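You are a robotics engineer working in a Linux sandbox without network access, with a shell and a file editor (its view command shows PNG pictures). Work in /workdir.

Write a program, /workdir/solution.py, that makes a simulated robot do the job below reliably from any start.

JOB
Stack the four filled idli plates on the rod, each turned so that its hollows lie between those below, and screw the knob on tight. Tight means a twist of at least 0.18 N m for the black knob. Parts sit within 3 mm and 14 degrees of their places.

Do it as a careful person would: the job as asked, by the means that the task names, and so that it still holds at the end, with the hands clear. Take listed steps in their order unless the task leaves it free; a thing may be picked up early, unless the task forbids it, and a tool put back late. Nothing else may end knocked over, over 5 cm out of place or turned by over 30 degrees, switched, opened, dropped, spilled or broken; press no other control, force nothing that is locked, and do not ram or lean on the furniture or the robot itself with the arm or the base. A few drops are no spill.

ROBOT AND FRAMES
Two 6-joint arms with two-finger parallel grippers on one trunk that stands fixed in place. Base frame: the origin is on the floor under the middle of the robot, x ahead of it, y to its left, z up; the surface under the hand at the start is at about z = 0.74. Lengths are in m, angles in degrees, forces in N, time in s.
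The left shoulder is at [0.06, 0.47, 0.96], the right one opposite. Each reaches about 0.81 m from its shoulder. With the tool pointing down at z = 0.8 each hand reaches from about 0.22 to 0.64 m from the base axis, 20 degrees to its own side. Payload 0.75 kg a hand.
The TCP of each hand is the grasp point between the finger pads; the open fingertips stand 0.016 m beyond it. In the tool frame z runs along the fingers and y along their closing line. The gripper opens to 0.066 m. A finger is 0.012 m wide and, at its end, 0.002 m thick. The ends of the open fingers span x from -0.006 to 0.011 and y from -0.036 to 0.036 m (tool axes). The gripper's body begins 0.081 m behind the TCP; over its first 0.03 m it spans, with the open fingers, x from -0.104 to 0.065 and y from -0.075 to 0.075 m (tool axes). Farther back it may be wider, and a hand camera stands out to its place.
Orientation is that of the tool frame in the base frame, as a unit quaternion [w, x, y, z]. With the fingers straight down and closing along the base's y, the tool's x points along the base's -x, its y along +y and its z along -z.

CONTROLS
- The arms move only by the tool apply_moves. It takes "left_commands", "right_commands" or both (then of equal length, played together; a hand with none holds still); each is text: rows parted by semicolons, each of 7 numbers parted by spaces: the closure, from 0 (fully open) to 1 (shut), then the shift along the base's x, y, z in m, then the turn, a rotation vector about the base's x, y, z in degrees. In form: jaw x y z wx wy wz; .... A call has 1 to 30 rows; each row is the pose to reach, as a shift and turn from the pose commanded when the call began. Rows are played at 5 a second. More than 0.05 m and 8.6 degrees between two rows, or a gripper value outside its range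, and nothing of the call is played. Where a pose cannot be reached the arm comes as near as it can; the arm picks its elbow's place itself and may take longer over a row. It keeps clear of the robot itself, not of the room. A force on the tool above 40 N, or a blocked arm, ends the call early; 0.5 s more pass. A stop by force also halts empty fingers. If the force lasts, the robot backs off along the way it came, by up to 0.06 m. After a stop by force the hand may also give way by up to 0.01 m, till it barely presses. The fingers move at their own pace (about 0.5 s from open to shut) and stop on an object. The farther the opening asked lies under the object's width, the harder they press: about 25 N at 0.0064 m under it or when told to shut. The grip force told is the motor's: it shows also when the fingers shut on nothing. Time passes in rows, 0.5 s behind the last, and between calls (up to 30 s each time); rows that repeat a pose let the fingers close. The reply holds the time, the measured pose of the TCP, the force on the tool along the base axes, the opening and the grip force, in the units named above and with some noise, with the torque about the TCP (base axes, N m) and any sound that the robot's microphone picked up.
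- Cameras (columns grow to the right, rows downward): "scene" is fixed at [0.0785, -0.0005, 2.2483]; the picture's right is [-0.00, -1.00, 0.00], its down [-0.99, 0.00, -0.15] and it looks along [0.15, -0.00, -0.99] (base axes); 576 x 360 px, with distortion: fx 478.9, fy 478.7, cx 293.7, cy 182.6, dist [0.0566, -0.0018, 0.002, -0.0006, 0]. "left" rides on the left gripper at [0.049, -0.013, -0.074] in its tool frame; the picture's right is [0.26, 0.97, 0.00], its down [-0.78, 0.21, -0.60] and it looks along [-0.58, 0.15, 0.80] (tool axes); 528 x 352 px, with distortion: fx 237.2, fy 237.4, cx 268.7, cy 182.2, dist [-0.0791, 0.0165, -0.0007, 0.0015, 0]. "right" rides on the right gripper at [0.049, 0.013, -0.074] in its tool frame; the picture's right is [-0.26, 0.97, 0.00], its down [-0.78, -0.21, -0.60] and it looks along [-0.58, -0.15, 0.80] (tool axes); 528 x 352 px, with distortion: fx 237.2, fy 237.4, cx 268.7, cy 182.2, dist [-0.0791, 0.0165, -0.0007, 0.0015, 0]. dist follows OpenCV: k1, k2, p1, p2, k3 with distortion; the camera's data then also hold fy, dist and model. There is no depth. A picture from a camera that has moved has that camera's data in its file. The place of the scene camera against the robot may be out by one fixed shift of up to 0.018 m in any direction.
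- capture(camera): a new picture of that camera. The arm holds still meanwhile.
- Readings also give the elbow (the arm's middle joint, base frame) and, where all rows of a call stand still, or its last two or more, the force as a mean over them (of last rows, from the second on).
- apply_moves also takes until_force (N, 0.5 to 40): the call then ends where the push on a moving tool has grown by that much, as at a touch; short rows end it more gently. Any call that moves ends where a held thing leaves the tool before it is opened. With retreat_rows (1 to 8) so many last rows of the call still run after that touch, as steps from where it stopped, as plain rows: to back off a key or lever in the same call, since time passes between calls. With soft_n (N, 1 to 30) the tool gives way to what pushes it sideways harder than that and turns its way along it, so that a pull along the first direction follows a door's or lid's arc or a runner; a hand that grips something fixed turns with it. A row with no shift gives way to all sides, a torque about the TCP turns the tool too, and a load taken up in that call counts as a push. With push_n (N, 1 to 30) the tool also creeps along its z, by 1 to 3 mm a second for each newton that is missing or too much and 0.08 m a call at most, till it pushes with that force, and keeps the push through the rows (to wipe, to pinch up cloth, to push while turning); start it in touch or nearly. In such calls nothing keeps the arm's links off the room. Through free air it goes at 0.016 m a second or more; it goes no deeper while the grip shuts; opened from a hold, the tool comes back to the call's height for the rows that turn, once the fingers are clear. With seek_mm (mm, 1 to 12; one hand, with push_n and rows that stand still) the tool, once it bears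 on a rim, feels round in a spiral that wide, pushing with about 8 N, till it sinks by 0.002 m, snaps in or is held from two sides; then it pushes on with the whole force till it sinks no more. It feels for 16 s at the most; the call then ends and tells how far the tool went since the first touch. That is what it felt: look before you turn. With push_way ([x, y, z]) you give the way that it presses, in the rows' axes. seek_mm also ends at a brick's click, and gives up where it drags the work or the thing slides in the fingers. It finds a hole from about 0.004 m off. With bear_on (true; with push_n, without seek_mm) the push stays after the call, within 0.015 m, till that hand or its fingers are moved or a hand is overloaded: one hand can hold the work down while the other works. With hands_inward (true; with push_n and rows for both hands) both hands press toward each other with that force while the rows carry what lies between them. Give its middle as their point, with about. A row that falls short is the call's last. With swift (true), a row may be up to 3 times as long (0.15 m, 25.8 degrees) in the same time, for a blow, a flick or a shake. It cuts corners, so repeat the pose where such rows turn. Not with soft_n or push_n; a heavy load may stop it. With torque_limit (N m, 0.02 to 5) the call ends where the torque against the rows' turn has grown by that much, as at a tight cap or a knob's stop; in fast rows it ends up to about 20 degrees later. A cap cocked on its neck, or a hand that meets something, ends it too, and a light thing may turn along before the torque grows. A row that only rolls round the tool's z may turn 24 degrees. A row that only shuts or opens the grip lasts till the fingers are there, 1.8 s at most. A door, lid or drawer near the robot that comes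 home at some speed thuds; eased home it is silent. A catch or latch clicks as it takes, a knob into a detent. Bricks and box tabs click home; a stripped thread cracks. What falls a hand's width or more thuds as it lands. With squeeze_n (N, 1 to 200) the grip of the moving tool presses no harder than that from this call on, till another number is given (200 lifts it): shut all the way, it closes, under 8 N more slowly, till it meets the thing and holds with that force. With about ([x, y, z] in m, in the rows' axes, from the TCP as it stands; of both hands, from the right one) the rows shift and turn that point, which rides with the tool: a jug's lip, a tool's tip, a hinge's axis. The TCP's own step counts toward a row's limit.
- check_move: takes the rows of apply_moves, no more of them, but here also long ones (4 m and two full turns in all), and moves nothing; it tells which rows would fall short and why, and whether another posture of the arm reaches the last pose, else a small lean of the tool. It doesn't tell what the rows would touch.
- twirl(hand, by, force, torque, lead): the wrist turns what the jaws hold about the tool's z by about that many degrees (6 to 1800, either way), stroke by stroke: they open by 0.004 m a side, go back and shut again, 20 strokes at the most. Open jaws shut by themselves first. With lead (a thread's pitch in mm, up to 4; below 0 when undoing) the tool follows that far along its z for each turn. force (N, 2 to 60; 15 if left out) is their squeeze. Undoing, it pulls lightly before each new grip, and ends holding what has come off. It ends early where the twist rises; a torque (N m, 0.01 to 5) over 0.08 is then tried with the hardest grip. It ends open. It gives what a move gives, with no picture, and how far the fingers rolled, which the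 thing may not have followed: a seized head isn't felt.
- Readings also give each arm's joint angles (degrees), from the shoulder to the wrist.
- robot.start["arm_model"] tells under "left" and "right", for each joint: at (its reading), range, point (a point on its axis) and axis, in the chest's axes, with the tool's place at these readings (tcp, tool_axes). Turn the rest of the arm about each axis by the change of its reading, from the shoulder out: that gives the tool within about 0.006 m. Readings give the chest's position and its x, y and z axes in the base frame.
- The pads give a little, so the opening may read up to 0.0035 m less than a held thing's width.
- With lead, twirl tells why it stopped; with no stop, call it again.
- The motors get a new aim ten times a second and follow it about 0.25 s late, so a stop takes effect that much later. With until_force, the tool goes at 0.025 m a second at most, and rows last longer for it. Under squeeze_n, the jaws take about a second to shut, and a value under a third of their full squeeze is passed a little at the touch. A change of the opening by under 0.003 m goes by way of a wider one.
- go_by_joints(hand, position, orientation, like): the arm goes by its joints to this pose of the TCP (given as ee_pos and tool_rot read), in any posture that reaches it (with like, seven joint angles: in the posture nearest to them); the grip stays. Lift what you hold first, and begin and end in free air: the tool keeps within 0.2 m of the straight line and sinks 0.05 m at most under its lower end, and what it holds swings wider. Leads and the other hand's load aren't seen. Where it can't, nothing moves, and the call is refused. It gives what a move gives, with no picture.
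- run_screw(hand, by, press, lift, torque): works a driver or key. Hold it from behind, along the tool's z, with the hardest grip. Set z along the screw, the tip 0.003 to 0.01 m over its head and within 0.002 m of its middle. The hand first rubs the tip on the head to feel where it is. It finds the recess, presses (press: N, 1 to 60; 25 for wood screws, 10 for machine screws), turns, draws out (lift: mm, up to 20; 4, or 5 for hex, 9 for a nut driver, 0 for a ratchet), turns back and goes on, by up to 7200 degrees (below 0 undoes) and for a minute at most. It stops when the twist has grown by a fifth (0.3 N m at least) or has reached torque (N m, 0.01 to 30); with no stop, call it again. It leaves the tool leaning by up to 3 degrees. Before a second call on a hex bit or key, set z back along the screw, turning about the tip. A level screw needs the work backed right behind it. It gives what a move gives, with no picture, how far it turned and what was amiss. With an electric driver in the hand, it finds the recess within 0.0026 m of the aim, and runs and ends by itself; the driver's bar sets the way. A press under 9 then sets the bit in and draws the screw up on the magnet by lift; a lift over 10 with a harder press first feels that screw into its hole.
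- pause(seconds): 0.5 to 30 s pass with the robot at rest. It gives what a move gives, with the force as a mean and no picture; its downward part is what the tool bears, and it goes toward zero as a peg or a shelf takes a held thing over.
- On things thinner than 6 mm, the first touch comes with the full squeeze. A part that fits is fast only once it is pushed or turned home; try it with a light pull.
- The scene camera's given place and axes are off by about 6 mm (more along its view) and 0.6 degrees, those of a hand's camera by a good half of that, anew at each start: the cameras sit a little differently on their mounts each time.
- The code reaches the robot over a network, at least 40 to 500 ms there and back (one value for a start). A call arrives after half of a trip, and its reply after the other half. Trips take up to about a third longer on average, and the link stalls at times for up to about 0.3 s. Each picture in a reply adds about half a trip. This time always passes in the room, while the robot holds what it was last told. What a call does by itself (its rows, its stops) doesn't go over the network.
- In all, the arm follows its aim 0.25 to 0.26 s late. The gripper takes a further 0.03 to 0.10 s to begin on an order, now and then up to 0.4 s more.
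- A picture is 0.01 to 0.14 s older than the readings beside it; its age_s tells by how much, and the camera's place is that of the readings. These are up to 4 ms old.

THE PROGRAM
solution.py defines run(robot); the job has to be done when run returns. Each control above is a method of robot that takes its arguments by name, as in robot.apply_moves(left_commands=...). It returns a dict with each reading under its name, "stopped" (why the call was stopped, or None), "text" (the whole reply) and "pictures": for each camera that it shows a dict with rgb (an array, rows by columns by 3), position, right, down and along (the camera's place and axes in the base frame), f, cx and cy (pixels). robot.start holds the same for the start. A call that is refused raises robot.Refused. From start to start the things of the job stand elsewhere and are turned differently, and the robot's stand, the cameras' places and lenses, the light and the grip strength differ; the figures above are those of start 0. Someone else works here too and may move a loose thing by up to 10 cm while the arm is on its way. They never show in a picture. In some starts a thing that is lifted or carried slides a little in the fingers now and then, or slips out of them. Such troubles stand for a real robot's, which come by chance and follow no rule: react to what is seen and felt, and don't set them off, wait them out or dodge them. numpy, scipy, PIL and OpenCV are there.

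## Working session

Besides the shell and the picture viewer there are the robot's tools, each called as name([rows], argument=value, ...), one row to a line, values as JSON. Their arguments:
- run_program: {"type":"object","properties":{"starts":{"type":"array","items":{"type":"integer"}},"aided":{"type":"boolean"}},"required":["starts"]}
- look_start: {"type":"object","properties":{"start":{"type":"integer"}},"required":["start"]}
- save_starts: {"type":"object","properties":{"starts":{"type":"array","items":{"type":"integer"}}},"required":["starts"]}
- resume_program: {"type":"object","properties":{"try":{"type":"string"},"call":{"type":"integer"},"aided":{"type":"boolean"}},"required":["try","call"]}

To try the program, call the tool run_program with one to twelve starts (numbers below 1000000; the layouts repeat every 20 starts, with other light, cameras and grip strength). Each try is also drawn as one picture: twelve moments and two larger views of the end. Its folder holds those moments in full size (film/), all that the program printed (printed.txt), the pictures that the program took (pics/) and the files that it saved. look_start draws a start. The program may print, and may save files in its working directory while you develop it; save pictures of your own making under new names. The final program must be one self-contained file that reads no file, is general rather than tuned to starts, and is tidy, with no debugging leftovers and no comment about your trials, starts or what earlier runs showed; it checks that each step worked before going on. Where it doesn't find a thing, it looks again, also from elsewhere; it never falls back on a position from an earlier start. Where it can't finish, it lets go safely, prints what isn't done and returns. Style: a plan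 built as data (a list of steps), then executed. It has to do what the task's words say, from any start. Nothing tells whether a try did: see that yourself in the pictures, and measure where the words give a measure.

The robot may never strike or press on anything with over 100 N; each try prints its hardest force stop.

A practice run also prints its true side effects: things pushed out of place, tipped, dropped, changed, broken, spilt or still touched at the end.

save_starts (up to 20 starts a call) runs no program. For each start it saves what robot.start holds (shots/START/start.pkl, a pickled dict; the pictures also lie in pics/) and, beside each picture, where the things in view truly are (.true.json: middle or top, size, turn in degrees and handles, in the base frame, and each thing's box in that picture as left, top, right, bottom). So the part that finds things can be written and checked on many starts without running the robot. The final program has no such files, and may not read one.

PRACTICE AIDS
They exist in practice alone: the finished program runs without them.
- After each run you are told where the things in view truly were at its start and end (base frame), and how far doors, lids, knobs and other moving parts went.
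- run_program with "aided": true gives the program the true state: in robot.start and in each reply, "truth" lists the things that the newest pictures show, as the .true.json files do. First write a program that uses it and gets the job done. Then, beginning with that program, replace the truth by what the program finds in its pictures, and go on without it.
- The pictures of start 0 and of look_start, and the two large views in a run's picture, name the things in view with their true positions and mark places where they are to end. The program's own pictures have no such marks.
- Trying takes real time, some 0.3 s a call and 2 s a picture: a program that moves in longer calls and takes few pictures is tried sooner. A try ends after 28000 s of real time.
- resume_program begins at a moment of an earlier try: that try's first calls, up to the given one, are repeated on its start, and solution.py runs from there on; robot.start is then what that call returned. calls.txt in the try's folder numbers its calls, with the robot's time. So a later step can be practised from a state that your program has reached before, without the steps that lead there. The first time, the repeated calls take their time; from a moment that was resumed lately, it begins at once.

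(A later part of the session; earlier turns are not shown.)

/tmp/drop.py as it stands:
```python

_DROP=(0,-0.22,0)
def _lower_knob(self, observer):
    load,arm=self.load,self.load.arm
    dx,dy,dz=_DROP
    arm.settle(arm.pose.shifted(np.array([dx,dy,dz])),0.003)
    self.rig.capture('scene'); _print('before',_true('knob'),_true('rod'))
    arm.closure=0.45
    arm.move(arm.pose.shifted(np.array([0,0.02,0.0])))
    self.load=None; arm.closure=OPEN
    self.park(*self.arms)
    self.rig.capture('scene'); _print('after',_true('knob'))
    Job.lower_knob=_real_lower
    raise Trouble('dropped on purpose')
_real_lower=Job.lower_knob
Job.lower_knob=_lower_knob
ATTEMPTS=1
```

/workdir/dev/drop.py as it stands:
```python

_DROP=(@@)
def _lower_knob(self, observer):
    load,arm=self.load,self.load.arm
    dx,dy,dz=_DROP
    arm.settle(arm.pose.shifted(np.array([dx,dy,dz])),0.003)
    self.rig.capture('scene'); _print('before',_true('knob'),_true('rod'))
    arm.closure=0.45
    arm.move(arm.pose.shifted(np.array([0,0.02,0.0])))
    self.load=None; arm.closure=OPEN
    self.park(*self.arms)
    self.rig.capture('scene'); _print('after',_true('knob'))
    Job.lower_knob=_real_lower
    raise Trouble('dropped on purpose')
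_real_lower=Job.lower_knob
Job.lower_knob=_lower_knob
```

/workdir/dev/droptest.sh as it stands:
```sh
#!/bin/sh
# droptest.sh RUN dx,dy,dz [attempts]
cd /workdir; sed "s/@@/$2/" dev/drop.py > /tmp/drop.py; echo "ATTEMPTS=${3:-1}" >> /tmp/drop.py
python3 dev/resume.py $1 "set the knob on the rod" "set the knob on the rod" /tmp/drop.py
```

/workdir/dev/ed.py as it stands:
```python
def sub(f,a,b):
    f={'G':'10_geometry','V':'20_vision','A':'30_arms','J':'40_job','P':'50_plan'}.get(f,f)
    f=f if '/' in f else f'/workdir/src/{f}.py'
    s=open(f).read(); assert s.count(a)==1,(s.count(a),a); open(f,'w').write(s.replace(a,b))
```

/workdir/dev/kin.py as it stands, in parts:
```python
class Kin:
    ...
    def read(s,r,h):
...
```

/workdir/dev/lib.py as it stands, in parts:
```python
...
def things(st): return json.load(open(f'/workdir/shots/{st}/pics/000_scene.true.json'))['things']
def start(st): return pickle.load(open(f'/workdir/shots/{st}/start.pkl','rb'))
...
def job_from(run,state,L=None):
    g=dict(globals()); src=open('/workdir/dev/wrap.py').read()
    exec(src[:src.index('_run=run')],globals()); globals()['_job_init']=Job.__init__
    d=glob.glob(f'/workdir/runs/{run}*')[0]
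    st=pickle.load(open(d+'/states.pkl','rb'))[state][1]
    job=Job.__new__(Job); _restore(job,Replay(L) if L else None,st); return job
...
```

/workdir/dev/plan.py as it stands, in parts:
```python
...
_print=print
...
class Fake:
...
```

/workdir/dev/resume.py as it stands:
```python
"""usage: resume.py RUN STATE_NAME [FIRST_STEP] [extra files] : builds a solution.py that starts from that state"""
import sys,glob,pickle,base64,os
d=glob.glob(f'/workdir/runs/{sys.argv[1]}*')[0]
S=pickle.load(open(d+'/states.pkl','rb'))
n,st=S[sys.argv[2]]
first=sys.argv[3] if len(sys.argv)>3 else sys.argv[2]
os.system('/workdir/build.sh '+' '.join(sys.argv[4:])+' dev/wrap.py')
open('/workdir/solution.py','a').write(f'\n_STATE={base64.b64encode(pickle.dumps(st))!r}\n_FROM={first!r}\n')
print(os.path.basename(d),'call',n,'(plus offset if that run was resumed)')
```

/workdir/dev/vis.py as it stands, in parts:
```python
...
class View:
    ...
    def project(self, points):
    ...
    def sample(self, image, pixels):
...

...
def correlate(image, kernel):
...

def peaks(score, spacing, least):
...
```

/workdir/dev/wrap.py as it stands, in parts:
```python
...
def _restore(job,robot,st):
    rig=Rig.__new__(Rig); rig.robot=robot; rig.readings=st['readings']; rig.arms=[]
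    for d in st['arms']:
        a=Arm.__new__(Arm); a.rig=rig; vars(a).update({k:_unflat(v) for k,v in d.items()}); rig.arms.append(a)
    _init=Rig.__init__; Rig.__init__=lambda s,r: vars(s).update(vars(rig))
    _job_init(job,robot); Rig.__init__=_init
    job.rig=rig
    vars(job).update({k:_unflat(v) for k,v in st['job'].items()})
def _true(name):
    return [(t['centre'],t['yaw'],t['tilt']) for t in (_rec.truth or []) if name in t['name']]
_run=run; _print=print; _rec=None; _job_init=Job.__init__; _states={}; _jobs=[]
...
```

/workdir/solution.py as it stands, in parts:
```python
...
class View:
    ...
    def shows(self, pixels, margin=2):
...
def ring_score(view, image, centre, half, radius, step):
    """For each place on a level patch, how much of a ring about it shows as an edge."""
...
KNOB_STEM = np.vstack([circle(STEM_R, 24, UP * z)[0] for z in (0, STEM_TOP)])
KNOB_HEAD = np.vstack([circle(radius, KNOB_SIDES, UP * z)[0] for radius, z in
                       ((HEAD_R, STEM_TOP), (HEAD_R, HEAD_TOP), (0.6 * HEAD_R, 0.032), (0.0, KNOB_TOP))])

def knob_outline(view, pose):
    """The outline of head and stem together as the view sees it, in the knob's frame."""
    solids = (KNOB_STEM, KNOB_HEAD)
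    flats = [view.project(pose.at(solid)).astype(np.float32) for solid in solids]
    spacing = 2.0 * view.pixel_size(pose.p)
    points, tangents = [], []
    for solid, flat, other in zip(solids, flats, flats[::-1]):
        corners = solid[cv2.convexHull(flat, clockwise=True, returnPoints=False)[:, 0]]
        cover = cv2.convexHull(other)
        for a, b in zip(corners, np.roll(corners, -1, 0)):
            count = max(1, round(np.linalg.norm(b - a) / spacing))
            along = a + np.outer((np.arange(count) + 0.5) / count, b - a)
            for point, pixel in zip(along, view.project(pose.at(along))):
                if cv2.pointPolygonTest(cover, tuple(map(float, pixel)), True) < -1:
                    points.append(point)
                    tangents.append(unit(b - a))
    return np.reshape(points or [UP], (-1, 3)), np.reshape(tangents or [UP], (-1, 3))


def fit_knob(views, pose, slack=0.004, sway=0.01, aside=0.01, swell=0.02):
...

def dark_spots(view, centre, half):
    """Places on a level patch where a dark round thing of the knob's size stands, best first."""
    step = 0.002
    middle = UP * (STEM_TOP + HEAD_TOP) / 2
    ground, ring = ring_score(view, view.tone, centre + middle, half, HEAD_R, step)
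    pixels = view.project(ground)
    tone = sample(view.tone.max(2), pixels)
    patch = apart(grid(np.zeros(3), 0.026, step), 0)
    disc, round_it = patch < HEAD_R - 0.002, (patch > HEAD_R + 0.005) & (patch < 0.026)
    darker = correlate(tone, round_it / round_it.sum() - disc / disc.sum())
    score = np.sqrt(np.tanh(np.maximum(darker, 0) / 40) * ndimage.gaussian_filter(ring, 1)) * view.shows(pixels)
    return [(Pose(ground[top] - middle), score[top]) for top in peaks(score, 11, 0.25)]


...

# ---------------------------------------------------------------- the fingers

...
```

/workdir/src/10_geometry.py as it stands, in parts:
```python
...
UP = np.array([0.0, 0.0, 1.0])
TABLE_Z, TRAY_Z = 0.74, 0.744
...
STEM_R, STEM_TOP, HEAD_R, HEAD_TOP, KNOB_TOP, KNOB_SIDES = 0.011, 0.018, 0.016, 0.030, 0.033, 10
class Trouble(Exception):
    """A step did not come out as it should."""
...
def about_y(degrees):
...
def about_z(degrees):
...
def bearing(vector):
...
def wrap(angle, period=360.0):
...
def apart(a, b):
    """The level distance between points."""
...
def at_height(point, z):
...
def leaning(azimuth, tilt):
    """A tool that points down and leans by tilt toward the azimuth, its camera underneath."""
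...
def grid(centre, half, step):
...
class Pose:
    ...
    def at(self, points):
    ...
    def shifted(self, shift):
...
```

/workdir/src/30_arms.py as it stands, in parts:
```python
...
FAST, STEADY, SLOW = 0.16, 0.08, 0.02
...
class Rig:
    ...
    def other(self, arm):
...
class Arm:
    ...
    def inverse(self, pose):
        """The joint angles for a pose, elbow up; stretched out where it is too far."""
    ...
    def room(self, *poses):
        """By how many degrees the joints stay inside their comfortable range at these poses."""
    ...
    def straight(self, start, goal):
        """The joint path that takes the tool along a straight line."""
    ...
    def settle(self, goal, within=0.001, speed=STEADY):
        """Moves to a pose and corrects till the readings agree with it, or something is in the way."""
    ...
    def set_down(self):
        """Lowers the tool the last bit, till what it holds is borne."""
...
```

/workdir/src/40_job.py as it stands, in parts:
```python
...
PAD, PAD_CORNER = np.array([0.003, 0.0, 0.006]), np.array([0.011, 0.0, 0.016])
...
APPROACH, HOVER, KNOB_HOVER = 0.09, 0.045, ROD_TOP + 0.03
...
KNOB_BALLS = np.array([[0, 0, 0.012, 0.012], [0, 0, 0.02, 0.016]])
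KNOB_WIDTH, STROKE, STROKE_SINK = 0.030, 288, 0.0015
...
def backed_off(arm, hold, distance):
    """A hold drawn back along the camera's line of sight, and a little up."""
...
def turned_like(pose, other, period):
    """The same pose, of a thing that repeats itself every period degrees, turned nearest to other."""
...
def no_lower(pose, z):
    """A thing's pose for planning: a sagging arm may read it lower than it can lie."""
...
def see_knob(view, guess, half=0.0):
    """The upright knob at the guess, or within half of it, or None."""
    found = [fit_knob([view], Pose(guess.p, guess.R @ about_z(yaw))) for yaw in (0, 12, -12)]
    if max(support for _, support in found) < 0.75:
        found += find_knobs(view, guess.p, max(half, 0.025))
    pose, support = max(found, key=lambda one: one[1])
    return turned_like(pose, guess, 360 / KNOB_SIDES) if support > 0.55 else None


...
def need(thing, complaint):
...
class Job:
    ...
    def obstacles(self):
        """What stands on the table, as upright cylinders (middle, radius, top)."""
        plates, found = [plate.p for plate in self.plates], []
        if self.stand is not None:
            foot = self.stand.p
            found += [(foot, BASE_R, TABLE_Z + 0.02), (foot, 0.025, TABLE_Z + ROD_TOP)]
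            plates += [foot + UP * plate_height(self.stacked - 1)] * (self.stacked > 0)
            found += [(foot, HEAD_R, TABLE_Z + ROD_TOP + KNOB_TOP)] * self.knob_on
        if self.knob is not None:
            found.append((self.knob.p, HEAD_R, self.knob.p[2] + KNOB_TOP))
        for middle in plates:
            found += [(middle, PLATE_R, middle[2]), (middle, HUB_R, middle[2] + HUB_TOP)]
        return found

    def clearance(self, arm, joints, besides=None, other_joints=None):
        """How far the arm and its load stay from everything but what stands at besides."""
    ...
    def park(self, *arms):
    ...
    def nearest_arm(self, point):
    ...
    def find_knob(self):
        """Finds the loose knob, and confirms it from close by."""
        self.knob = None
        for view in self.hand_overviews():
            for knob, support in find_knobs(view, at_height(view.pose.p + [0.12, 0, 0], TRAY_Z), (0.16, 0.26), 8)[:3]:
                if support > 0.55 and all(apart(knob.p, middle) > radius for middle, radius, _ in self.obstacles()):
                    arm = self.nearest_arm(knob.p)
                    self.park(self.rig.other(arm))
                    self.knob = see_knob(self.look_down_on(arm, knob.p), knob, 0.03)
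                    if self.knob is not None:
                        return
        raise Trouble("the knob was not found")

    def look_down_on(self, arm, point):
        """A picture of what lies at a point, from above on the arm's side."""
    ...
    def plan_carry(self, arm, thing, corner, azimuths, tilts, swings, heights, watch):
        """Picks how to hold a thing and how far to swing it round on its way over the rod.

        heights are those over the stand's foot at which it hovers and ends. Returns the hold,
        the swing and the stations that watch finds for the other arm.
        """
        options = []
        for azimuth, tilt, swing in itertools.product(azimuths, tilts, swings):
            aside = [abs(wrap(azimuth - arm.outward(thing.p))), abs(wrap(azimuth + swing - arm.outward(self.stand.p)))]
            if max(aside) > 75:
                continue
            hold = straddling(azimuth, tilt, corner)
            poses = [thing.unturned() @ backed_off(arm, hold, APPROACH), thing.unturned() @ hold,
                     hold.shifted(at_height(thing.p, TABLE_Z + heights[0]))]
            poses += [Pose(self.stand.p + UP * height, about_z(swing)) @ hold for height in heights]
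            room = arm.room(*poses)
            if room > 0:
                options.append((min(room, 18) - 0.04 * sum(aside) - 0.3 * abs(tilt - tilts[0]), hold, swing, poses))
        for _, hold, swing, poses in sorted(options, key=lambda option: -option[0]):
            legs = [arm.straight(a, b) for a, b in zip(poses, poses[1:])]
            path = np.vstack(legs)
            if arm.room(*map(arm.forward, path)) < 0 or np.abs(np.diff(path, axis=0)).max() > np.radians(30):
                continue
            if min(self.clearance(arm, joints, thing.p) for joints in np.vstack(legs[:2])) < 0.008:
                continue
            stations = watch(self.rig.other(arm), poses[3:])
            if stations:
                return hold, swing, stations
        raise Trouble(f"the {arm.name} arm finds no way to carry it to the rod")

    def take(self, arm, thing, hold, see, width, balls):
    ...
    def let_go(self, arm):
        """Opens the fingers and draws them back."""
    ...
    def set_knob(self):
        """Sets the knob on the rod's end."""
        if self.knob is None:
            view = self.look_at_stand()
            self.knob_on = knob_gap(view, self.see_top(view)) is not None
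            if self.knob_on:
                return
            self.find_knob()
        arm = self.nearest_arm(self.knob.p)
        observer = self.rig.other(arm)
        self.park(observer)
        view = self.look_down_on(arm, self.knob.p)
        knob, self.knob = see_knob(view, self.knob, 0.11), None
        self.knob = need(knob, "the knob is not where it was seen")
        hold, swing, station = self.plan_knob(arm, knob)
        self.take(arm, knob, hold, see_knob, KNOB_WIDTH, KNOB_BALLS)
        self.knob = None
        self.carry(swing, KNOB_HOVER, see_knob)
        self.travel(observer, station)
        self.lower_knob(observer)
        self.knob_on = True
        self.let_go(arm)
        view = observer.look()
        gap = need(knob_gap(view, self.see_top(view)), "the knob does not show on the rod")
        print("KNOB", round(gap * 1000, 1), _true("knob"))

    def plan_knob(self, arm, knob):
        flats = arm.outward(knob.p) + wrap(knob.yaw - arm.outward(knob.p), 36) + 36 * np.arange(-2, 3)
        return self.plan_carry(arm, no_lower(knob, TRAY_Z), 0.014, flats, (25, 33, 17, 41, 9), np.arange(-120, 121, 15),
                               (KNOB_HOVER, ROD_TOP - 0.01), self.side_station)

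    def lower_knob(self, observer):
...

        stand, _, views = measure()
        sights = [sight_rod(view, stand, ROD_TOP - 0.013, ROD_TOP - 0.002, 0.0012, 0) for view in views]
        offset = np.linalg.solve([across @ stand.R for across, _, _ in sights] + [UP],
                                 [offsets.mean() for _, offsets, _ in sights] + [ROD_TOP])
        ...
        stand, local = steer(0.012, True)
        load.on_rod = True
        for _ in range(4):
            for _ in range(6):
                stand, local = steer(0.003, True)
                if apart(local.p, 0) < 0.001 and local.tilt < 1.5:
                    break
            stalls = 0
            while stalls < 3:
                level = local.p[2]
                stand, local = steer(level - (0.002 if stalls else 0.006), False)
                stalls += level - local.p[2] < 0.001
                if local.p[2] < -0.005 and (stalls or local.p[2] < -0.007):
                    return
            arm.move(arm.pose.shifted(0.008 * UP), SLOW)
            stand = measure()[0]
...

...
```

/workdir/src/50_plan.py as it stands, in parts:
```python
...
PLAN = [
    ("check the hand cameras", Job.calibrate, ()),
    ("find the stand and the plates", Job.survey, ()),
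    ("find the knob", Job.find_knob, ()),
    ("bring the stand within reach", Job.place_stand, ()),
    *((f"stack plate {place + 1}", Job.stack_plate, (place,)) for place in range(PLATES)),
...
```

```bash
cd /workdir; cat > /tmp/e6.py <<'EOF'
exec(open('/workdir/dev/ed.py').read())
s=open('/workdir/src/20_vision.py').read()
a=s.index('def dark_spots('); b=s.index('# ---------------------------------------------------------------- the fingers')
new='''def footing(knob):
    """The point of the ground under the middle of the knob's head, however the knob lies."""
    return at_height(knob.at(HEAD_MIDDLE), knob.at(np.vstack([KNOB_STEM, KNOB_HEAD]))[:, 2].min())


def resting(ground, rotation):
    """The knob's pose, turned so, with this footing."""
    return Pose(ground - footing(Pose(np.zeros(3), rotation)), rotation)


def dark_spots(view, centre, half):
    """Places on a level patch where a dark round thing of the knob's size lies, best first."""
    step = 0.002
    ground, ring = ring_score(view, view.tone, centre + HEAD_MIDDLE, half, HEAD_R, step)
    pixels = view.project(ground)
    tone = sample(view.tone.max(2), pixels)
    patch = apart(grid(np.zeros(3), 0.026, step), 0)
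    disc, round_it = patch < HEAD_R - 0.002, (patch > HEAD_R + 0.005) & (patch < 0.026)
    darker = correlate(tone, round_it / round_it.sum() - disc / disc.sum())
    score = np.sqrt(np.tanh(np.maximum(darker, 0) / 40) * ndimage.gaussian_filter(ring, 1)) * view.shows(pixels)
    return [ground[top] - HEAD_MIDDLE for top in peaks(score, 11, 0.25)]


def find_knobs(view, centre, half, postures, most=3):
    """Knobs in any of these postures about a level patch as (pose, support), the best first."""
    fits = [fit_knob([view], resting(spot, posture), 0.008, 0.01 if posture[2, 2] > 0.9 else 0.06)
            for spot in dark_spots(view, centre, half)[:most] for posture in postures]
    return sorted(fits, key=lambda found: -found[1])


'''
open('/workdir/src/20_vision.py','w').write(s[:a]+new+s[b:])
sub('V','''

def knob_outline(''','''HEAD_MIDDLE = UP * (STEM_TOP + HEAD_TOP) / 2
# How the knob may come to rest: upright, on its side or on its head.
UPRIGHT = [about_z(yaw) for yaw in (0, 12, 24)]
FALLEN = [about_z(yaw) @ about_y(80) for yaw in range(0, 360, 30)] + [about_y(180), about_z(18) @ about_y(180)]


def knob_outline(''')
sub('J','''    """The upright knob at the guess, or within half of it, or None."""
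    found = [fit_knob([view], Pose(guess.p, guess.R @ about_z(yaw))) for yaw in (0, 12, -12)]
    if max(support for _, support in found) < 0.75:
        found += find_knobs(view, guess.p, max(half, 0.025))
    pose, support = max(found, key=lambda one: one[1])
    return turned_like(pose, guess, 360 / KNOB_SIDES) if support > 0.55 else None
''','''    """The knob at the guess, or within half of it and in the same posture, or None."""
    postures = [guess.R @ about_z(yaw) for yaw in (0, 12, -12)]
    found = [fit_knob([view], Pose(guess.p, posture), sway=0.01 if guess.tilt < 30 else 0.06) for posture in postures]
    if max(support for _, support in found) < 0.75:
        found += find_knobs(view, footing(guess), max(half, 0.025), postures)
    pose, support = max(found, key=lambda one: one[1])
    return turned_like(pose, guess, 360 / KNOB_SIDES) if support > 0.55 else None


def loose_knobs(view, centre, half, most=3):
    """What looks like the knob about a level patch, however it lies; the likeliest first."""
    found = find_knobs(view, centre, half, UPRIGHT, most)
    if not found or found[0][1] < 0.85:
        found += [(pose, support - 0.08) for pose, support in find_knobs(view, centre, half, FALLEN, most)]
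    found.sort(key=lambda one: -one[1])
    print("  loose", [(np.round(pose.p, 3), round(pose.tilt), round(bearing(pose.axis)), round(support, 2)) for pose, support in found[:4]], _true("knob"))
    return [pose for pose, support in found if support > 0.55]
''')
sub('J','''            for knob, support in find_knobs(view, at_height(view.pose.p + [0.12, 0, 0], TRAY_Z), (0.16, 0.26), 8)[:3]:
                if support > 0.55 and all(apart(knob.p, middle) > radius for middle, radius, _ in self.obstacles()):
                    arm = self.nearest_arm(knob.p)
                    self.park(self.rig.other(arm))
                    self.knob = see_knob(self.look_down_on(arm, knob.p), knob, 0.03)
                    if self.knob is not None:
                        return
        raise Trouble("the knob was not found")
''','''            taken = [(middle, radius) for middle, radius, _ in self.obstacles()]
            for knob in loose_knobs(view, at_height(view.pose.p + [0.12, 0, 0], TRAY_Z), (0.16, 0.26), 8)[:5]:
                if all(apart(knob.p, middle) > radius for middle, radius in taken):
                    if self.look_at_knob(knob, 0.03):
                        return
                    taken.append((knob.p, 0.03))
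        raise Trouble("the knob was not found")

    def look_at_knob(self, knob, half):
        """Looks for the loose knob from close by; returns whether it is within half of that place."""
        arm, ground = self.nearest_arm(knob.p), footing(knob)
        self.park(self.rig.other(arm))
        self.knob = next(iter(loose_knobs(self.look_down_on(arm, ground), ground, half)), None)
        return self.knob is not None
''')
sub('J','''        arm = self.nearest_arm(self.knob.p)
        observer = self.rig.other(arm)
        self.park(observer)
        view = self.look_down_on(arm, self.knob.p)
        knob, self.knob = see_knob(view, self.knob, 0.11), None
        self.knob = need(knob, "the knob is not where it was seen")
        hold, swing, station = self.plan_knob(arm, knob)
        self.take(arm, knob, hold, see_knob, KNOB_WIDTH, KNOB_BALLS)
''','''        for _ in range(4):
            arm = self.nearest_arm(self.knob.p)
            if not self.look_at_knob(self.knob, 0.11):
                raise Trouble("the knob is not where it was seen")
            if self.knob.tilt < 30:
                break
            self.raise_knob(arm, self.knob)
        else:
            raise Trouble("the fallen knob does not stay upright")
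        observer = self.rig.other(arm)
        hold, swing, station = self.plan_knob(arm, self.knob)
        self.take(arm, self.knob, hold, see_knob, KNOB_WIDTH, KNOB_BALLS)
''')
sub('J','''    def plan_knob(self, arm, knob):''','''    def raise_knob(self, arm, knob):
        """Takes the fallen knob across its head and sets it down again up to a quarter turn more upright."""
        def see(view, ground, half=0.0):
            seen = see_knob(view, resting(ground.p, knob.R), half)
            return seen and Pose(footing(seen))

        ground, by = no_lower(Pose(footing(knob)), TRAY_Z), min(knob.tilt, 90)
        azimuths = bearing(knob.axis) + np.array([0]) if knob.tilt < 135 else bearing(knob.R[:, 0]) + np.arange(0, 360, 36)
        options = []
        for azimuth, back, tilt, swing in itertools.product(azimuths, (0, 180), range(-70, 71, 10), range(-90, 91, 30)):
            hold = Pose(UP * HEAD_R, leaning(azimuth + back, tilt)) @ Pose(-PAD)
            change = about_z(azimuth + swing) @ about_y(-by) @ about_z(-azimuth)
            raised = resting(ground.p, change @ knob.R)
            end = raised @ resting(ground.p, knob.R).inverse() @ ground @ hold
            poses = [ground @ backed_off(arm, hold, APPROACH), ground @ hold, (ground @ hold).shifted(0.04 * UP),
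                     end.shifted(0.04 * UP), end]
            lean = 180 - min(poses[1].tilt, end.tilt)
            options.append((min(arm.room(*poses), 15) - 0.2 * lean - 0.03 * abs(swing), hold, raised, poses))
        ranked = sorted(options, key=lambda option: -option[0])
        _, hold, raised, poses = need(next((option for option in ranked if self.passable(arm, option[3], 4, ground.p)), None),
                                      f"the {arm.name} arm finds no way to stand the knob up")
        print("  raise", np.round(poses[1].axis, 2), np.round(poses[1].R[:, 0], 2), np.round(poses[4].axis, 2), arm.room(*poses))
        self.take(arm, ground, hold, see, KNOB_WIDTH, KNOB_BALLS)
        miss = arm.pose.p - poses[1].p
        for pose in (*poses[2:4], poses[4].shifted(0.012 * UP)):
            arm.settle(pose.shifted(miss), 0.003, 2 * SLOW)
        arm.set_down()
        self.knob = raised.shifted(miss)
        self.let_go(arm)

    def plan_knob(self, arm, knob):''')
sub('J','''            legs = [arm.straight(a, b) for a, b in zip(poses, poses[1:])]
            path = np.vstack(legs)
            if arm.room(*map(arm.forward, path)) < 0 or np.abs(np.diff(path, axis=0)).max() > np.radians(30):
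                continue
            if min(self.clearance(arm, joints, thing.p) for joints in np.vstack(legs[:2])) < 0.008:
                continue
            stations = watch(self.rig.other(arm), poses[3:])
            if stations:
                return hold, swing, stations
        raise Trouble(f"the {arm.name} arm finds no way to carry it to the rod")
''','''            stations = self.passable(arm, poses, 2, thing.p) and watch(self.rig.other(arm), poses[3:])
            if stations:
                return hold, swing, stations
        raise Trouble(f"the {arm.name} arm finds no way to carry it to the rod")

    def passable(self, arm, poses, near, besides):
        """Whether the arm gets through these poses in straight legs, the first near of them clear of things."""
        if arm.room(*poses) < 0:
            return False
        legs = [arm.straight(a, b) for a, b in zip(poses, poses[1:])]
        path = np.vstack(legs)
        return (arm.room(*map(arm.forward, path)) >= 0 and np.abs(np.diff(path, axis=0)).max() < np.radians(30)
                and min(self.clearance(arm, joints, besides) for joints in np.vstack(legs[:near])) > 0.008)
''')
sub('J','''            found.append((self.knob.p, HEAD_R, self.knob.p[2] + KNOB_TOP))''','''            found.append((footing(self.knob), HEAD_R, footing(self.knob)[2] + KNOB_TOP))''')
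EOF
python3 /tmp/e6.py; cat > /tmp/t17.py <<'EOF'
import sys; sys.argv=['x']; __name__='m'
exec(open('/workdir/dev/plan.py').read())
class Stop(Exception): pass
rng=np.random.default_rng(0); bad=0
def take(self,arm,*a): raise Stop
Job.take=take
def print(*a): globals()['last']=a
for k in range(40):
    job=Job(Fake(start(9))); job.park(*job.arms); job.stand=Pose([0.36,0.05,TABLE_Z]); job.stacked=4
    g=np.array([rng.uniform(0.28,0.52),rng.uniform(-0.5,-0.12),TRAY_Z]); az=rng.uniform(0,360); tilt=rng.choice([74,74,90,180])
    job.knob=resting(g,about_z(az)@about_y(tilt)); t=time.time()
    try: job.raise_knob(job.nearest_arm(g),job.knob)
    except Stop: _print(g[:2],round(az),tilt,*last,round(time.time()-t,1))
    except Trouble as e: _print(g[:2],round(az),tilt,'FAIL',round(time.time()-t,1))
EOF
python3 /tmp/t17.py
```

```text
[ 0.43 -0.4 ] 15 74   raise [-0.48 -0.13 -0.87] [-0.84 -0.22  0.5 ] [ 0.49 -0.49 -0.72] 20.769654956870415 0.2
[ 0.48 -0.15] 218 74 FAIL 0.3
[ 0.46 -0.29] 337 74   raise [-0.46  0.2  -0.87] [-0.79  0.34  0.5 ] [ 0.64 -0.28 -0.72] 16.828646540059864 0.3
[ 0.28 -0.17] 12 180   raise [-0.79  0.35 -0.5 ] [ 0.46 -0.2  -0.87] [ 0.05 -0.5  -0.87] 15.127189420509726 6.3
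[ 0.46 -0.43] 311 74   raise [-0.42  0.49 -0.77] [-0.5   0.58  0.64] [ 0.36 -0.42 -0.83] 17.748772700979426 0.2
[ 0.35 -0.34] 10 90   raise [-0.63 -0.11 -0.77] [-0.75 -0.14  0.64] [ 0.14 -0.75 -0.64] 13.931175396700192 0.3
[ 0.31 -0.25] 233 74 FAIL 1.2
[ 0.37 -0.12] 353 90   raise [-0.64  0.08 -0.77] [-0.76  0.09  0.64] [ 0.7   0.3  -0.64] 5.385481692276862 0.5
[ 0.44 -0.25] 248 90   raise [ 0.24  0.6  -0.77] [0.29 0.71 0.64] [ 0.47 -0.6  -0.64] 18.60614454585767 0.2
[ 0.31 -0.23] 189 74 FAIL 2.7
[ 0.35 -0.32] 320 74   raise [-0.49  0.41 -0.77] [-0.59  0.49  0.64] [ 0.43 -0.36 -0.83] 28.263707267088108 0.2
[ 0.37 -0.28] 116 180   raise [-0.22  0.45 -0.87] [-0.38  0.78  0.5 ] [ 0.38 -0.78 -0.5 ] 15.23685368688487 3.5
[ 0.42 -0.37] 141 74   raise [ 0.5  -0.4  -0.77] [ 0.6  -0.48  0.64] [-0.43  0.35 -0.83] 18.066613181906543 0.2
[ 0.33 -0.26] 30 180   raise [ 0.37 -0.33 -0.87] [ 0.65 -0.58  0.5 ] [-0.65  0.58 -0.5 ] 13.53137635259504 5.7
[ 0.48 -0.2 ] 86 180   raise [-0.27  0.42 -0.87] [-0.46  0.73  0.5 ] [ 0.77 -0.4  -0.5 ] 16.838212718702497 2.4
[ 0.29 -0.37] 54 180   raise [-0.    0.5  -0.87] [-0.    0.87  0.5 ] [ 0.   -0.87 -0.5 ] 3.0407787078645927 9.1
[ 0.39 -0.2 ] 83 180   raise [ 0.24 -0.44 -0.87] [ 0.42 -0.76  0.5 ] [-0.42  0.76 -0.5 ] 17.498961481139485 2.9
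[ 0.38 -0.42] 33 74   raise [-0.54 -0.35 -0.77] [-0.64 -0.41  0.64] [ 0.26  0.5  -0.83] 22.11932296258198 0.2
[ 0.42 -0.39] 242 180   raise [ 0.07 -0.5  -0.87] [ 0.12 -0.86  0.5 ] [-0.12  0.86 -0.5 ] 15.30451703872309 4.5
[ 0.51 -0.36] 38 74   raise [-0.27 -0.21 -0.94] [-0.74 -0.58  0.34] [ 0.3   0.75 -0.59] 15.669204141927507 0.2
[ 0.43 -0.15] 159 74   raise [ 0.6  -0.24 -0.77] [ 0.71 -0.28  0.64] [-0.35  0.44 -0.83] 18.992164962807802 0.3
[ 0.4  -0.34] 223 180   raise [ 0.21 -0.45 -0.87] [ 0.37 -0.78  0.5 ] [-0.37  0.78 -0.5 ] 15.93870931382669 4.7
[ 0.52 -0.14] 166 180   raise [ 0.48 -0.12 -0.87] [ 0.84 -0.22  0.5 ] [ 0.22  0.84 -0.5 ] 16.58736173361006 2.0
[ 0.4 -0.3] 283 180   raise [ 0.11 -0.49 -0.87] [ 0.19 -0.84  0.5 ] [-0.19  0.84 -0.5 ] 14.82982985335682 5.6
[ 0.38 -0.22] 256 180   raise [ 0.19 -0.46 -0.87] [ 0.32 -0.8   0.5 ] [-0.32  0.8  -0.5 ] 17.997761104246575 3.3
[ 0.31 -0.22] 334 180   raise [ 0.23 -0.44 -0.87] [ 0.4  -0.77  0.5 ] [-0.73  0.46 -0.5 ] 14.299391600817705 5.5
[ 0.51 -0.49] 311 74   raise [-0.22  0.26 -0.94] [-0.62  0.71  0.34] [ 0.53 -0.61 -0.59] 19.237637676634645 0.2
[ 0.51 -0.44] 350 180   raise [-0.23 -0.44 -0.87] [-0.4  -0.77  0.5 ] [ 0.4   0.77 -0.5 ] 16.289829338777256 3.4
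[ 0.49 -0.19] 173 74   raise [ 0.64 -0.08 -0.77] [ 0.76 -0.1   0.64] [-0.22  0.52 -0.83] 17.300091994277153 0.2
[ 0.47 -0.15] 96 74   raise [ 0.02 -0.17 -0.98] [ 0.1  -0.98  0.17] [-0.09  0.89 -0.44] 13.275993652261343 0.2
[ 0.41 -0.33] 335 90   raise [-0.58  0.27 -0.77] [-0.7   0.32  0.64] [ 0.44 -0.63 -0.64] 19.030465697385676 0.3
[ 0.46 -0.27] 10 74   raise [-0.34 -0.06 -0.94] [-0.92 -0.17  0.34] [ 0.76 -0.27 -0.59] 17.742596473661777 0.2
[ 0.45 -0.49] 273 74   raise [-0.03  0.64 -0.77] [-0.04  0.77  0.64] [ 0.03 -0.56 -0.83] 25.32383798737636 0.2
[ 0.5  -0.47] 303 90   raise [-0.27  0.42 -0.87] [-0.47  0.73  0.5 ] [ 0.47 -0.73 -0.5 ] 17.000818637517686 0.2
[ 0.3  -0.37] 155 180   raise [ 0.06  0.5  -0.87] [0.11 0.86 0.5 ] [-0.11 -0.86 -0.5 ] 2.950506313214573 8.9
[ 0.41 -0.4 ] 87 180   raise [ 0.03  0.5  -0.87] [0.05 0.86 0.5 ] [-0.05 -0.86 -0.5 ] 15.80372019531879 3.8
[ 0.49 -0.41] 45 180   raise [-0.23  0.45 -0.87] [-0.39  0.77  0.5 ] [ 0.39 -0.77 -0.5 ] 19.37569087268933 2.8
[ 0.42 -0.29] 291 74   raise [-0.24  0.6  -0.77] [-0.28  0.71  0.64] [ 0.2  -0.52 -0.83] 27.159883557919944 0.2
[ 0.41 -0.39] 149 74   raise [ 0.55 -0.33 -0.77] [ 0.65 -0.4   0.64] [-0.27  0.49 -0.83] 23.113435622075922 0.2
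[ 0.43 -0.14] 133 180   raise [ 0.49 -0.1  -0.87] [ 0.85 -0.17  0.5 ] [-0.28  0.82 -0.5 ] 14.455458560118206 2.8
```

```bash
cd /workdir; cat > /tmp/e7.py <<'EOF'
exec(open('/workdir/dev/ed.py').read())
s=open('/workdir/src/40_job.py').read()
a=s.index('    def raise_knob('); b=s.index('    def plan_knob(')
new='''    def raise_knob(self, arm, knob):
        """Takes the fallen knob across its head and sets it down again more upright, or at least turned round."""
        def see(view, ground, half=0.0):
            seen = see_knob(view, resting(ground.p, knob.R), half)
            return seen and Pose(footing(seen))

        ground, options = no_lower(Pose(footing(knob)), TRAY_Z), []
        azimuths = [bearing(knob.axis)] if knob.tilt < 135 else bearing(knob.R[:, 0]) + np.arange(0, 360, 72)
        turns = [(min(knob.tilt, 90), swing) for swing in range(-90, 91, 30)] + [(0, -90), (0, 90)]
        for azimuth, back, tilt, (by, swing) in itertools.product(azimuths, (0, 180), range(-70, 71, 10), turns):
            hold = Pose(HEAD_R * UP, leaning(azimuth + back, tilt)) @ Pose(-PAD)
            raised = resting(ground.p, about_z(azimuth + swing) @ about_y(-by) @ about_z(-azimuth) @ knob.R)
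            start = ground @ hold
            end = raised @ resting(ground.p, knob.R).inverse() @ start
            poses = [ground @ backed_off(arm, hold, APPROACH), start, start.shifted(0.04 * UP), end.shifted(0.04 * UP), end]
            merit = by + min(arm.room(*poses), 15) + 0.2 * min(start.tilt, end.tilt) - 0.03 * abs(swing)
            options.append((merit, hold, raised, poses))
        for _, hold, raised, poses in sorted(options, key=lambda option: -option[0]):
            if self.passable(arm, poses, 4, ground.p):
                break
        else:
            raise Trouble(f"the {arm.name} arm finds no way to stand the knob up")
        print("  raise", np.round(poses[1].axis, 2), np.round(poses[1].R[:, 0], 2), np.round(poses[4].axis, 2), arm.room(*poses), raised.tilt)
        self.take(arm, ground, hold, see, KNOB_WIDTH, KNOB_BALLS)
        miss = arm.pose.p - poses[1].p
        for pose in (*poses[2:4], poses[4].shifted(0.012 * UP)):
            arm.settle(pose.shifted(miss), 0.003, 2 * SLOW)
        arm.set_down()
        self.knob = raised.shifted(miss)
        self.let_go(arm)

'''
open('/workdir/src/40_job.py','w').write(s[:a]+new+s[b:])
EOF
python3 /tmp/e7.py; python3 /tmp/t17.py | grep -v " 0.0 \|e-" | head; cat >> dev/drop.py <<'EOF'
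del PLAN[-2:]
EOF
dev/droptest.sh 021_start9 0,-0.22,0 3
```

```text
[ 0.48 -0.15] 218 74   raise [-0.14 -0.11 -0.98] [-0.77 -0.61  0.17] [-0.11  0.14 -0.98] 9.421141958089803 74.00000000000001 0.8
[ 0.28 -0.17] 12 180   raise [-0.79  0.35 -0.5 ] [ 0.46 -0.2  -0.87] [ 0.05 -0.5  -0.87] 15.127189420509726 90.0 3.5
[ 0.31 -0.25] 233 74   raise [ 0.  0. -1.] [-0.6 -0.8 -0. ] [ 0. -0. -1.] 21.92661764263984 74.0 1.2
[ 0.31 -0.23] 189 74   raise [-0.17 -0.03 -0.98] [-0.97 -0.16  0.17] [-0.03  0.17 -0.98] 16.886882455871238 74.00000000000001 3.2
[ 0.37 -0.28] 116 180   raise [-0.22  0.45 -0.87] [-0.38  0.78  0.5 ] [ 0.38 -0.78 -0.5 ] 15.236853686884897 90.00000000000001 2.5
[ 0.33 -0.26] 30 180   raise [ 0.37 -0.33 -0.87] [ 0.65 -0.58  0.5 ] [-0.65  0.58 -0.5 ] 13.53137635259504 90.00000000000001 2.3
[ 0.48 -0.2 ] 86 180   raise [ 0.27 -0.42 -0.87] [ 0.46 -0.73  0.5 ] [-0.03  0.87 -0.5 ] 16.755556679808905 90.0 1.3
[ 0.29 -0.37] 54 180   raise [ 0.   -0.87 -0.5 ] [-0.    0.5  -0.87] [-0.    0.5  -0.87] 2.7818691147649632 90.0 4.6
[ 0.39 -0.2 ] 83 180   raise [ 0.24 -0.44 -0.87] [ 0.42 -0.76  0.5 ] [-0.42  0.76 -0.5 ] 17.498961481139485 90.0 2.0
[ 0.42 -0.39] 242 180   raise [-0.07  0.5  -0.87] [-0.12  0.86  0.5 ] [ 0.12 -0.86 -0.5 ] 16.595367268890925 90.0 2.1
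021_start9 call 296 (plus offset if that run was resumed)
```

resume_program(try="021_start9", call=296, aided=true)

```text
start 9: the program ran to its end; ended at 594 s after 37 calls; force stops 0; side effects: none; picture: runs/023_start9/film.png
truly, at the start (base frame, m): idli stand rod middle [0.469, -0.026, 0.835], turned -118.0 degrees; idli plate middle [0.372, 0.417, 0.762], turned 99.0 degrees; idli plate middle [0.368, 0.217, 0.762], turned 121.0 degrees; idli plate middle [0.443, -0.244, 0.762], turned 139.0 degrees; idli plate middle [0.394, -0.438, 0.762], turned 97.0 degrees; black knob middle [0.349, -0.324, 0.76], turned 76.0 degrees; long brown tray middle [0.418, -0.341, 0.746], turned -104.0 degrees; long green tray middle [0.37, 0.317, 0.746], turned -91.0 degrees
truly, at the end (base frame, m): idli stand rod middle [0.343, -0.067, 0.835], turned -117.0 degrees; idli plate middle [0.343, -0.067, 0.824], turned 61.0 degrees; idli plate middle [0.343, -0.067, 0.788], turned -165.0 degrees; idli plate middle [0.342, -0.067, 0.86], turned 105.0 degrees; idli plate middle [0.342, -0.067, 0.896], turned 58.0 degrees; black knob middle [0.377, -0.382, 0.759], turned 5.0 degrees; long green tray middle [0.37, 0.317, 0.746], turned -91.0 degrees; long brown tray middle [0.419, -0.341, 0.746], turned -104.0 degrees
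before [([0.348, -0.283, 0.975], 42.0, 4)] [([0.343, -0.067, 0.835], -117.0, 0)]
after [([0.377, -0.382, 0.759], 5.0, 74)]
[35] Could not set the knob on the rod: dropped on purpose.
[36] Could not start afresh: unsupported operand type(s) for -: 'NoneType' and 'float'.
[37] Could not start afresh: unsupported operand type(s) for -: 'NoneType' and 'float'.
[37] Not done: set the knob on the rod.
```

```bash
cd /workdir; python3 - <<'EOF'
exec(open('/workdir/dev/ed.py').read())
sub('/workdir/dev/wrap.py','''st['job'].items()})
''','''st['job'].items()})
    if job.berth is None and job.stand: job.berth=job.stand.p
''')
EOF
dev/droptest.sh 021_start9 0,-0.22,0 3
```

```text
021_start9 call 296 (plus offset if that run was resumed)
```

resume_program(try="021_start9", call=296, aided=true)

```text
start 9: the program ran to its end; ended at 767 s after 124 calls; force stops 0; side effects: none; picture: runs/024_start9/film.png
truly, at the start (base frame, m): idli stand rod middle [0.469, -0.026, 0.835], turned -118.0 degrees; idli plate middle [0.372, 0.417, 0.762], turned 99.0 degrees; idli plate middle [0.368, 0.217, 0.762], turned 121.0 degrees; idli plate middle [0.443, -0.244, 0.762], turned 139.0 degrees; idli plate middle [0.394, -0.438, 0.762], turned 97.0 degrees; black knob middle [0.349, -0.324, 0.76], turned 76.0 degrees; long brown tray middle [0.418, -0.341, 0.746], turned -104.0 degrees; long green tray middle [0.37, 0.317, 0.746], turned -91.0 degrees
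truly, at the end (base frame, m): idli stand rod middle [0.343, -0.067, 0.835], turned -117.0 degrees; idli plate middle [0.343, -0.067, 0.824], turned 60.0 degrees; idli plate middle [0.343, -0.067, 0.788], turned -165.0 degrees; idli plate middle [0.342, -0.067, 0.86], turned 105.0 degrees; idli plate middle [0.342, -0.067, 0.896], turned 58.0 degrees; black knob middle [0.343, -0.067, 0.938], turned -74.0 degrees; long green tray middle [0.37, 0.317, 0.746], turned -91.0 degrees; long brown tray middle [0.419, -0.341, 0.746], turned -104.0 degrees
before [([0.346, -0.283, 0.973], 44.0, 3)] [([0.343, -0.067, 0.835], -117.0, 0)]
after [([0.392, -0.379, 0.759], -14.0, 75)]
[34] Could not set the knob on the rod: dropped on purpose.
[124] Done: the plates are stacked and the knob is tight.
```

```bash
cd /workdir; cut -c1-330 runs/024*/debug.txt | grep -v "  knob \|hold True"
```

```text
[0] == set the knob on the rod 531.0
[3]   loose [(array([ 0.348, -0.321,  0.739]), 0, -14, np.float64(0.96)), (array([ 0.348, -0.321,  0.739]), 0, -13, np.float64(0.95)), (array([ 0.348, -0.321,  0.739]), 0, -22, np.float64(0.95)), (array([ 0.22 , -0.242,  0.743]), 0, -4, np.float64(0.28))] [([0.349, -0.324, 0.76], 76.0, 0)]
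[34] Could not set the knob on the rod: dropped on purpose.
[35] == set the knob on the rod 589.5
[37]     gap [-0.1 -0.   1.2] 0.17
[39]   loose [(array([ 0.381, -0.39 ,  0.743]), 79, 130, np.float64(0.87)), (array([ 0.381, -0.389,  0.743]), 80, 133, np.float64(0.83)), (array([ 0.364, -0.372,  0.779]), 178, 49, np.float64(0.76)), (array([ 0.364, -0.373,  0.779]), 177, 55, np.float64(0.76))] [([0.392, -0.379, 0.759], -14.0, 75)]
[41]   loose [(array([ 0.403, -0.392,  0.747]), 75, 128, np.float64(0.74)), (array([ 0.402, -0.392,  0.748]), 75, 127, np.float64(0.72)), (array([ 0.385, -0.379,  0.735]), 0, 104, np.float64(0.49)), (array([ 0.385, -0.379,  0.735]), 0, 118, np.float64(0.46))] [([0.392, -0.379, 0.759], -14.0, 75)]
[43]   loose [(array([ 0.4  , -0.39 ,  0.748]), 74, 129, np.float64(0.84)), (array([ 0.401, -0.39 ,  0.748]), 74, 130, np.float64(0.81)), (array([ 0.389, -0.374,  0.727]), 0, 125, np.float64(0.41)), (array([ 0.405, -0.361,  0.747]), 80, -140, np.float64(0.37))] [([0.392, -0.379, 0.759], -14.0, 75)]
[43]   raise [ 0.41 -0.5  -0.77] [ 0.48 -0.59  0.64] [-0.36  0.44 -0.83] 20.542932297976865 0.0
[61]   set down [ 0.3826 -0.383   0.7763] [-2.1, -0.4, 7.0]
[66]   loose [(array([ 0.379, -0.382,  0.738]), 0, 32, np.float64(0.96)), (array([ 0.38 , -0.382,  0.737]), 0, 19, np.float64(0.93)), (array([ 0.379, -0.382,  0.738]), 0, -50, np.float64(0.91))] [([0.379, -0.386, 0.76], -40.0, 0)]
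[93]   tip [  0.3   0.4 190. ] [np.float32(0.6), np.float32(0.53)]
[124]     gap [0.2 0.2 7.3] 0.75
[124] KNOB 7.3 [([0.343, -0.067, 0.938], -74.0, 0)]
[124] Done: the plates are stacked and the knob is tight.
```

```bash
cd /workdir; dev/droptest.sh 021_start9 0,-0.04,0 3
```

```text
021_start9 call 296 (plus offset if that run was resumed)
```

resume_program(try="021_start9", call=296, aided=true)

```text
start 9: the program ran to its end; ended at 654 s after 41 calls; force stops 0; side effects: none; picture: runs/025_start9/film.png
truly, at the start (base frame, m): idli stand rod middle [0.469, -0.026, 0.835], turned -118.0 degrees; idli plate middle [0.372, 0.417, 0.762], turned 99.0 degrees; idli plate middle [0.368, 0.217, 0.762], turned 121.0 degrees; idli plate middle [0.443, -0.244, 0.762], turned 139.0 degrees; idli plate middle [0.394, -0.438, 0.762], turned 97.0 degrees; black knob middle [0.349, -0.324, 0.76], turned 76.0 degrees; long brown tray middle [0.418, -0.341, 0.746], turned -104.0 degrees; long green tray middle [0.37, 0.317, 0.746], turned -91.0 degrees
truly, at the end (base frame, m): idli stand rod middle [0.343, -0.067, 0.835], turned -117.0 degrees; idli plate middle [0.343, -0.067, 0.824], turned 61.0 degrees; idli plate middle [0.343, -0.067, 0.788], turned -165.0 degrees; idli plate middle [0.342, -0.067, 0.86], turned 105.0 degrees; idli plate middle [0.342, -0.067, 0.896], turned 58.0 degrees; black knob middle [0.468, -0.111, 0.756], turned 90.0 degrees; long green tray middle [0.37, 0.317, 0.746], turned -91.0 degrees; long brown tray middle [0.419, -0.341, 0.746], turned -104.0 degrees
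before [([0.347, -0.101, 0.976], 44.0, 3)] [([0.343, -0.067, 0.835], -117.0, 0)]
after [([0.468, -0.111, 0.756], 90.0, 94)]
[27] Could not set the knob on the rod: dropped on purpose.
[36] Could not set the knob on the rod: the right arm finds no way to stand the knob up.
[40] Could not set the knob on the rod: the right arm finds no way to stand the knob up.
[41] Not done: set the knob on the rod.
```

```bash
cd /workdir; cat > dev/show.sh <<'EOF'
#!/bin/sh
cat /workdir/runs/$1*/debug.txt | sed 's/np.float64//g; s/np.float32//g; s/array//g; s/  */ /g' | cut -c1-260 | grep -v " knob [-0-9]\|hold True"
EOF
chmod +x dev/show.sh; dev/show.sh 025; dev/droptest.sh 021_start9 0,-0.14,0 3
```

```text
[0] == set the knob on the rod 531.0
[3] loose [(([ 0.349, -0.321, 0.738]), 0, -4, (0.96)), (([ 0.349, -0.321, 0.738]), 0, 0, (0.93)), (([ 0.349, -0.321, 0.738]), 0, -6, (0.93)), (([ 0.22 , -0.242, 0.743]), 0, 12, (0.34))] [([0.349, -0.324, 0.76], 76.0, 0)]
[27] Could not set the knob on the rod: dropped on purpose.
[28] == set the knob on the rod 579.1
[30] gap [-0.1 -0. 1.4] 0.2
[32] loose [(([ 0.48 , -0.116, 0.745]), 82, 160, (0.83)), (([ 0.478, -0.119, 0.749]), 82, 157, (0.74)), (([ 0.206, -0.143, 0.744]), 0, 103, (0.59)), (([ 0.206, -0.143, 0.744]), 0, 136, (0.57))] [([0.468, -0.111, 0.756], 90.0, 94)]
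[34] loose [(([ 0.48 , -0.11 , 0.742]), 79, 159, (0.84)), (([ 0.48 , -0.11 , 0.743]), 80, 158, (0.83)), (([ 0.462, -0.115, 0.746]), 0, -54, (0.53)), (([ 0.463, -0.114, 0.742]), 0, -59, (0.45))] [([0.468, -0.111, 0.756], 90.0, 94)]
[36] loose [(([ 0.479, -0.11 , 0.745]), 80, 158, (0.76)), (([ 0.479, -0.109, 0.742]), 78, 159, (0.71)), (([ 0.461, -0.109, 0.733]), 0, -8, (0.37)), (([ 0.461, -0.107, 0.73 ]), 0, -24, (0.36))] [([0.468, -0.111, 0.756], 90.0, 94)]
[36] Could not set the knob on the rod: the right arm finds no way to stand the knob up.
[38] == set the knob on the rod 630.8
[40] loose [(([ 0.48 , -0.114, 0.744]), 81, 156, (0.8)), (([ 0.48 , -0.113, 0.742]), 80, 158, (0.73)), (([ 0.46 , -0.11 , 0.731]), 0, 144, (0.36)), (([ 0.46 , -0.111, 0.734]), 0, 154, (0.32))] [([0.468, -0.111, 0.756], 90.0, 94)]
[40] Could not set the knob on the rod: the right arm finds no way to stand the knob up.
[41] Not done: set the knob on the rod.
021_start9 call 296 (plus offset if that run was resumed)
```

resume_program(try="021_start9", call=296, aided=true)

```text
start 9: the program ran to its end; ended at 1076 s after 257 calls; force stops 0; side effects: none; picture: runs/026_start9/film.png
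truly, at the start (base frame, m): idli stand rod middle [0.469, -0.026, 0.835], turned -118.0 degrees; idli plate middle [0.372, 0.417, 0.762], turned 99.0 degrees; idli plate middle [0.368, 0.217, 0.762], turned 121.0 degrees; idli plate middle [0.443, -0.244, 0.762], turned 139.0 degrees; idli plate middle [0.394, -0.438, 0.762], turned 97.0 degrees; black knob middle [0.349, -0.324, 0.76], turned 76.0 degrees; long brown tray middle [0.418, -0.341, 0.746], turned -104.0 degrees; long green tray middle [0.37, 0.317, 0.746], turned -91.0 degrees
truly, at the end (base frame, m): idli stand rod middle [0.343, -0.067, 0.835], turned -117.0 degrees; idli plate middle [0.343, -0.067, 0.824], turned 61.0 degrees; idli plate middle [0.343, -0.067, 0.788], turned -165.0 degrees; idli plate middle [0.342, -0.067, 0.86], turned 105.0 degrees; idli plate middle [0.342, -0.067, 0.896], turned 58.0 degrees; black knob middle [0.343, -0.067, 0.938], turned -38.0 degrees; long green tray middle [0.37, 0.317, 0.746], turned -91.0 degrees; long brown tray middle [0.409, -0.34, 0.746], turned -103.0 degrees
before [([0.35, -0.201, 0.975], 43.0, 4)] [([0.343, -0.067, 0.835], -117.0, 0)]
after [([0.409, -0.238, 0.76], 106.0, 94)]
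[32] Could not set the knob on the rod: dropped on purpose.
[173] Could not set the knob on the rod: the fallen knob does not stay upright.
[257] Done: the plates are stacked and the knob is tight.
```

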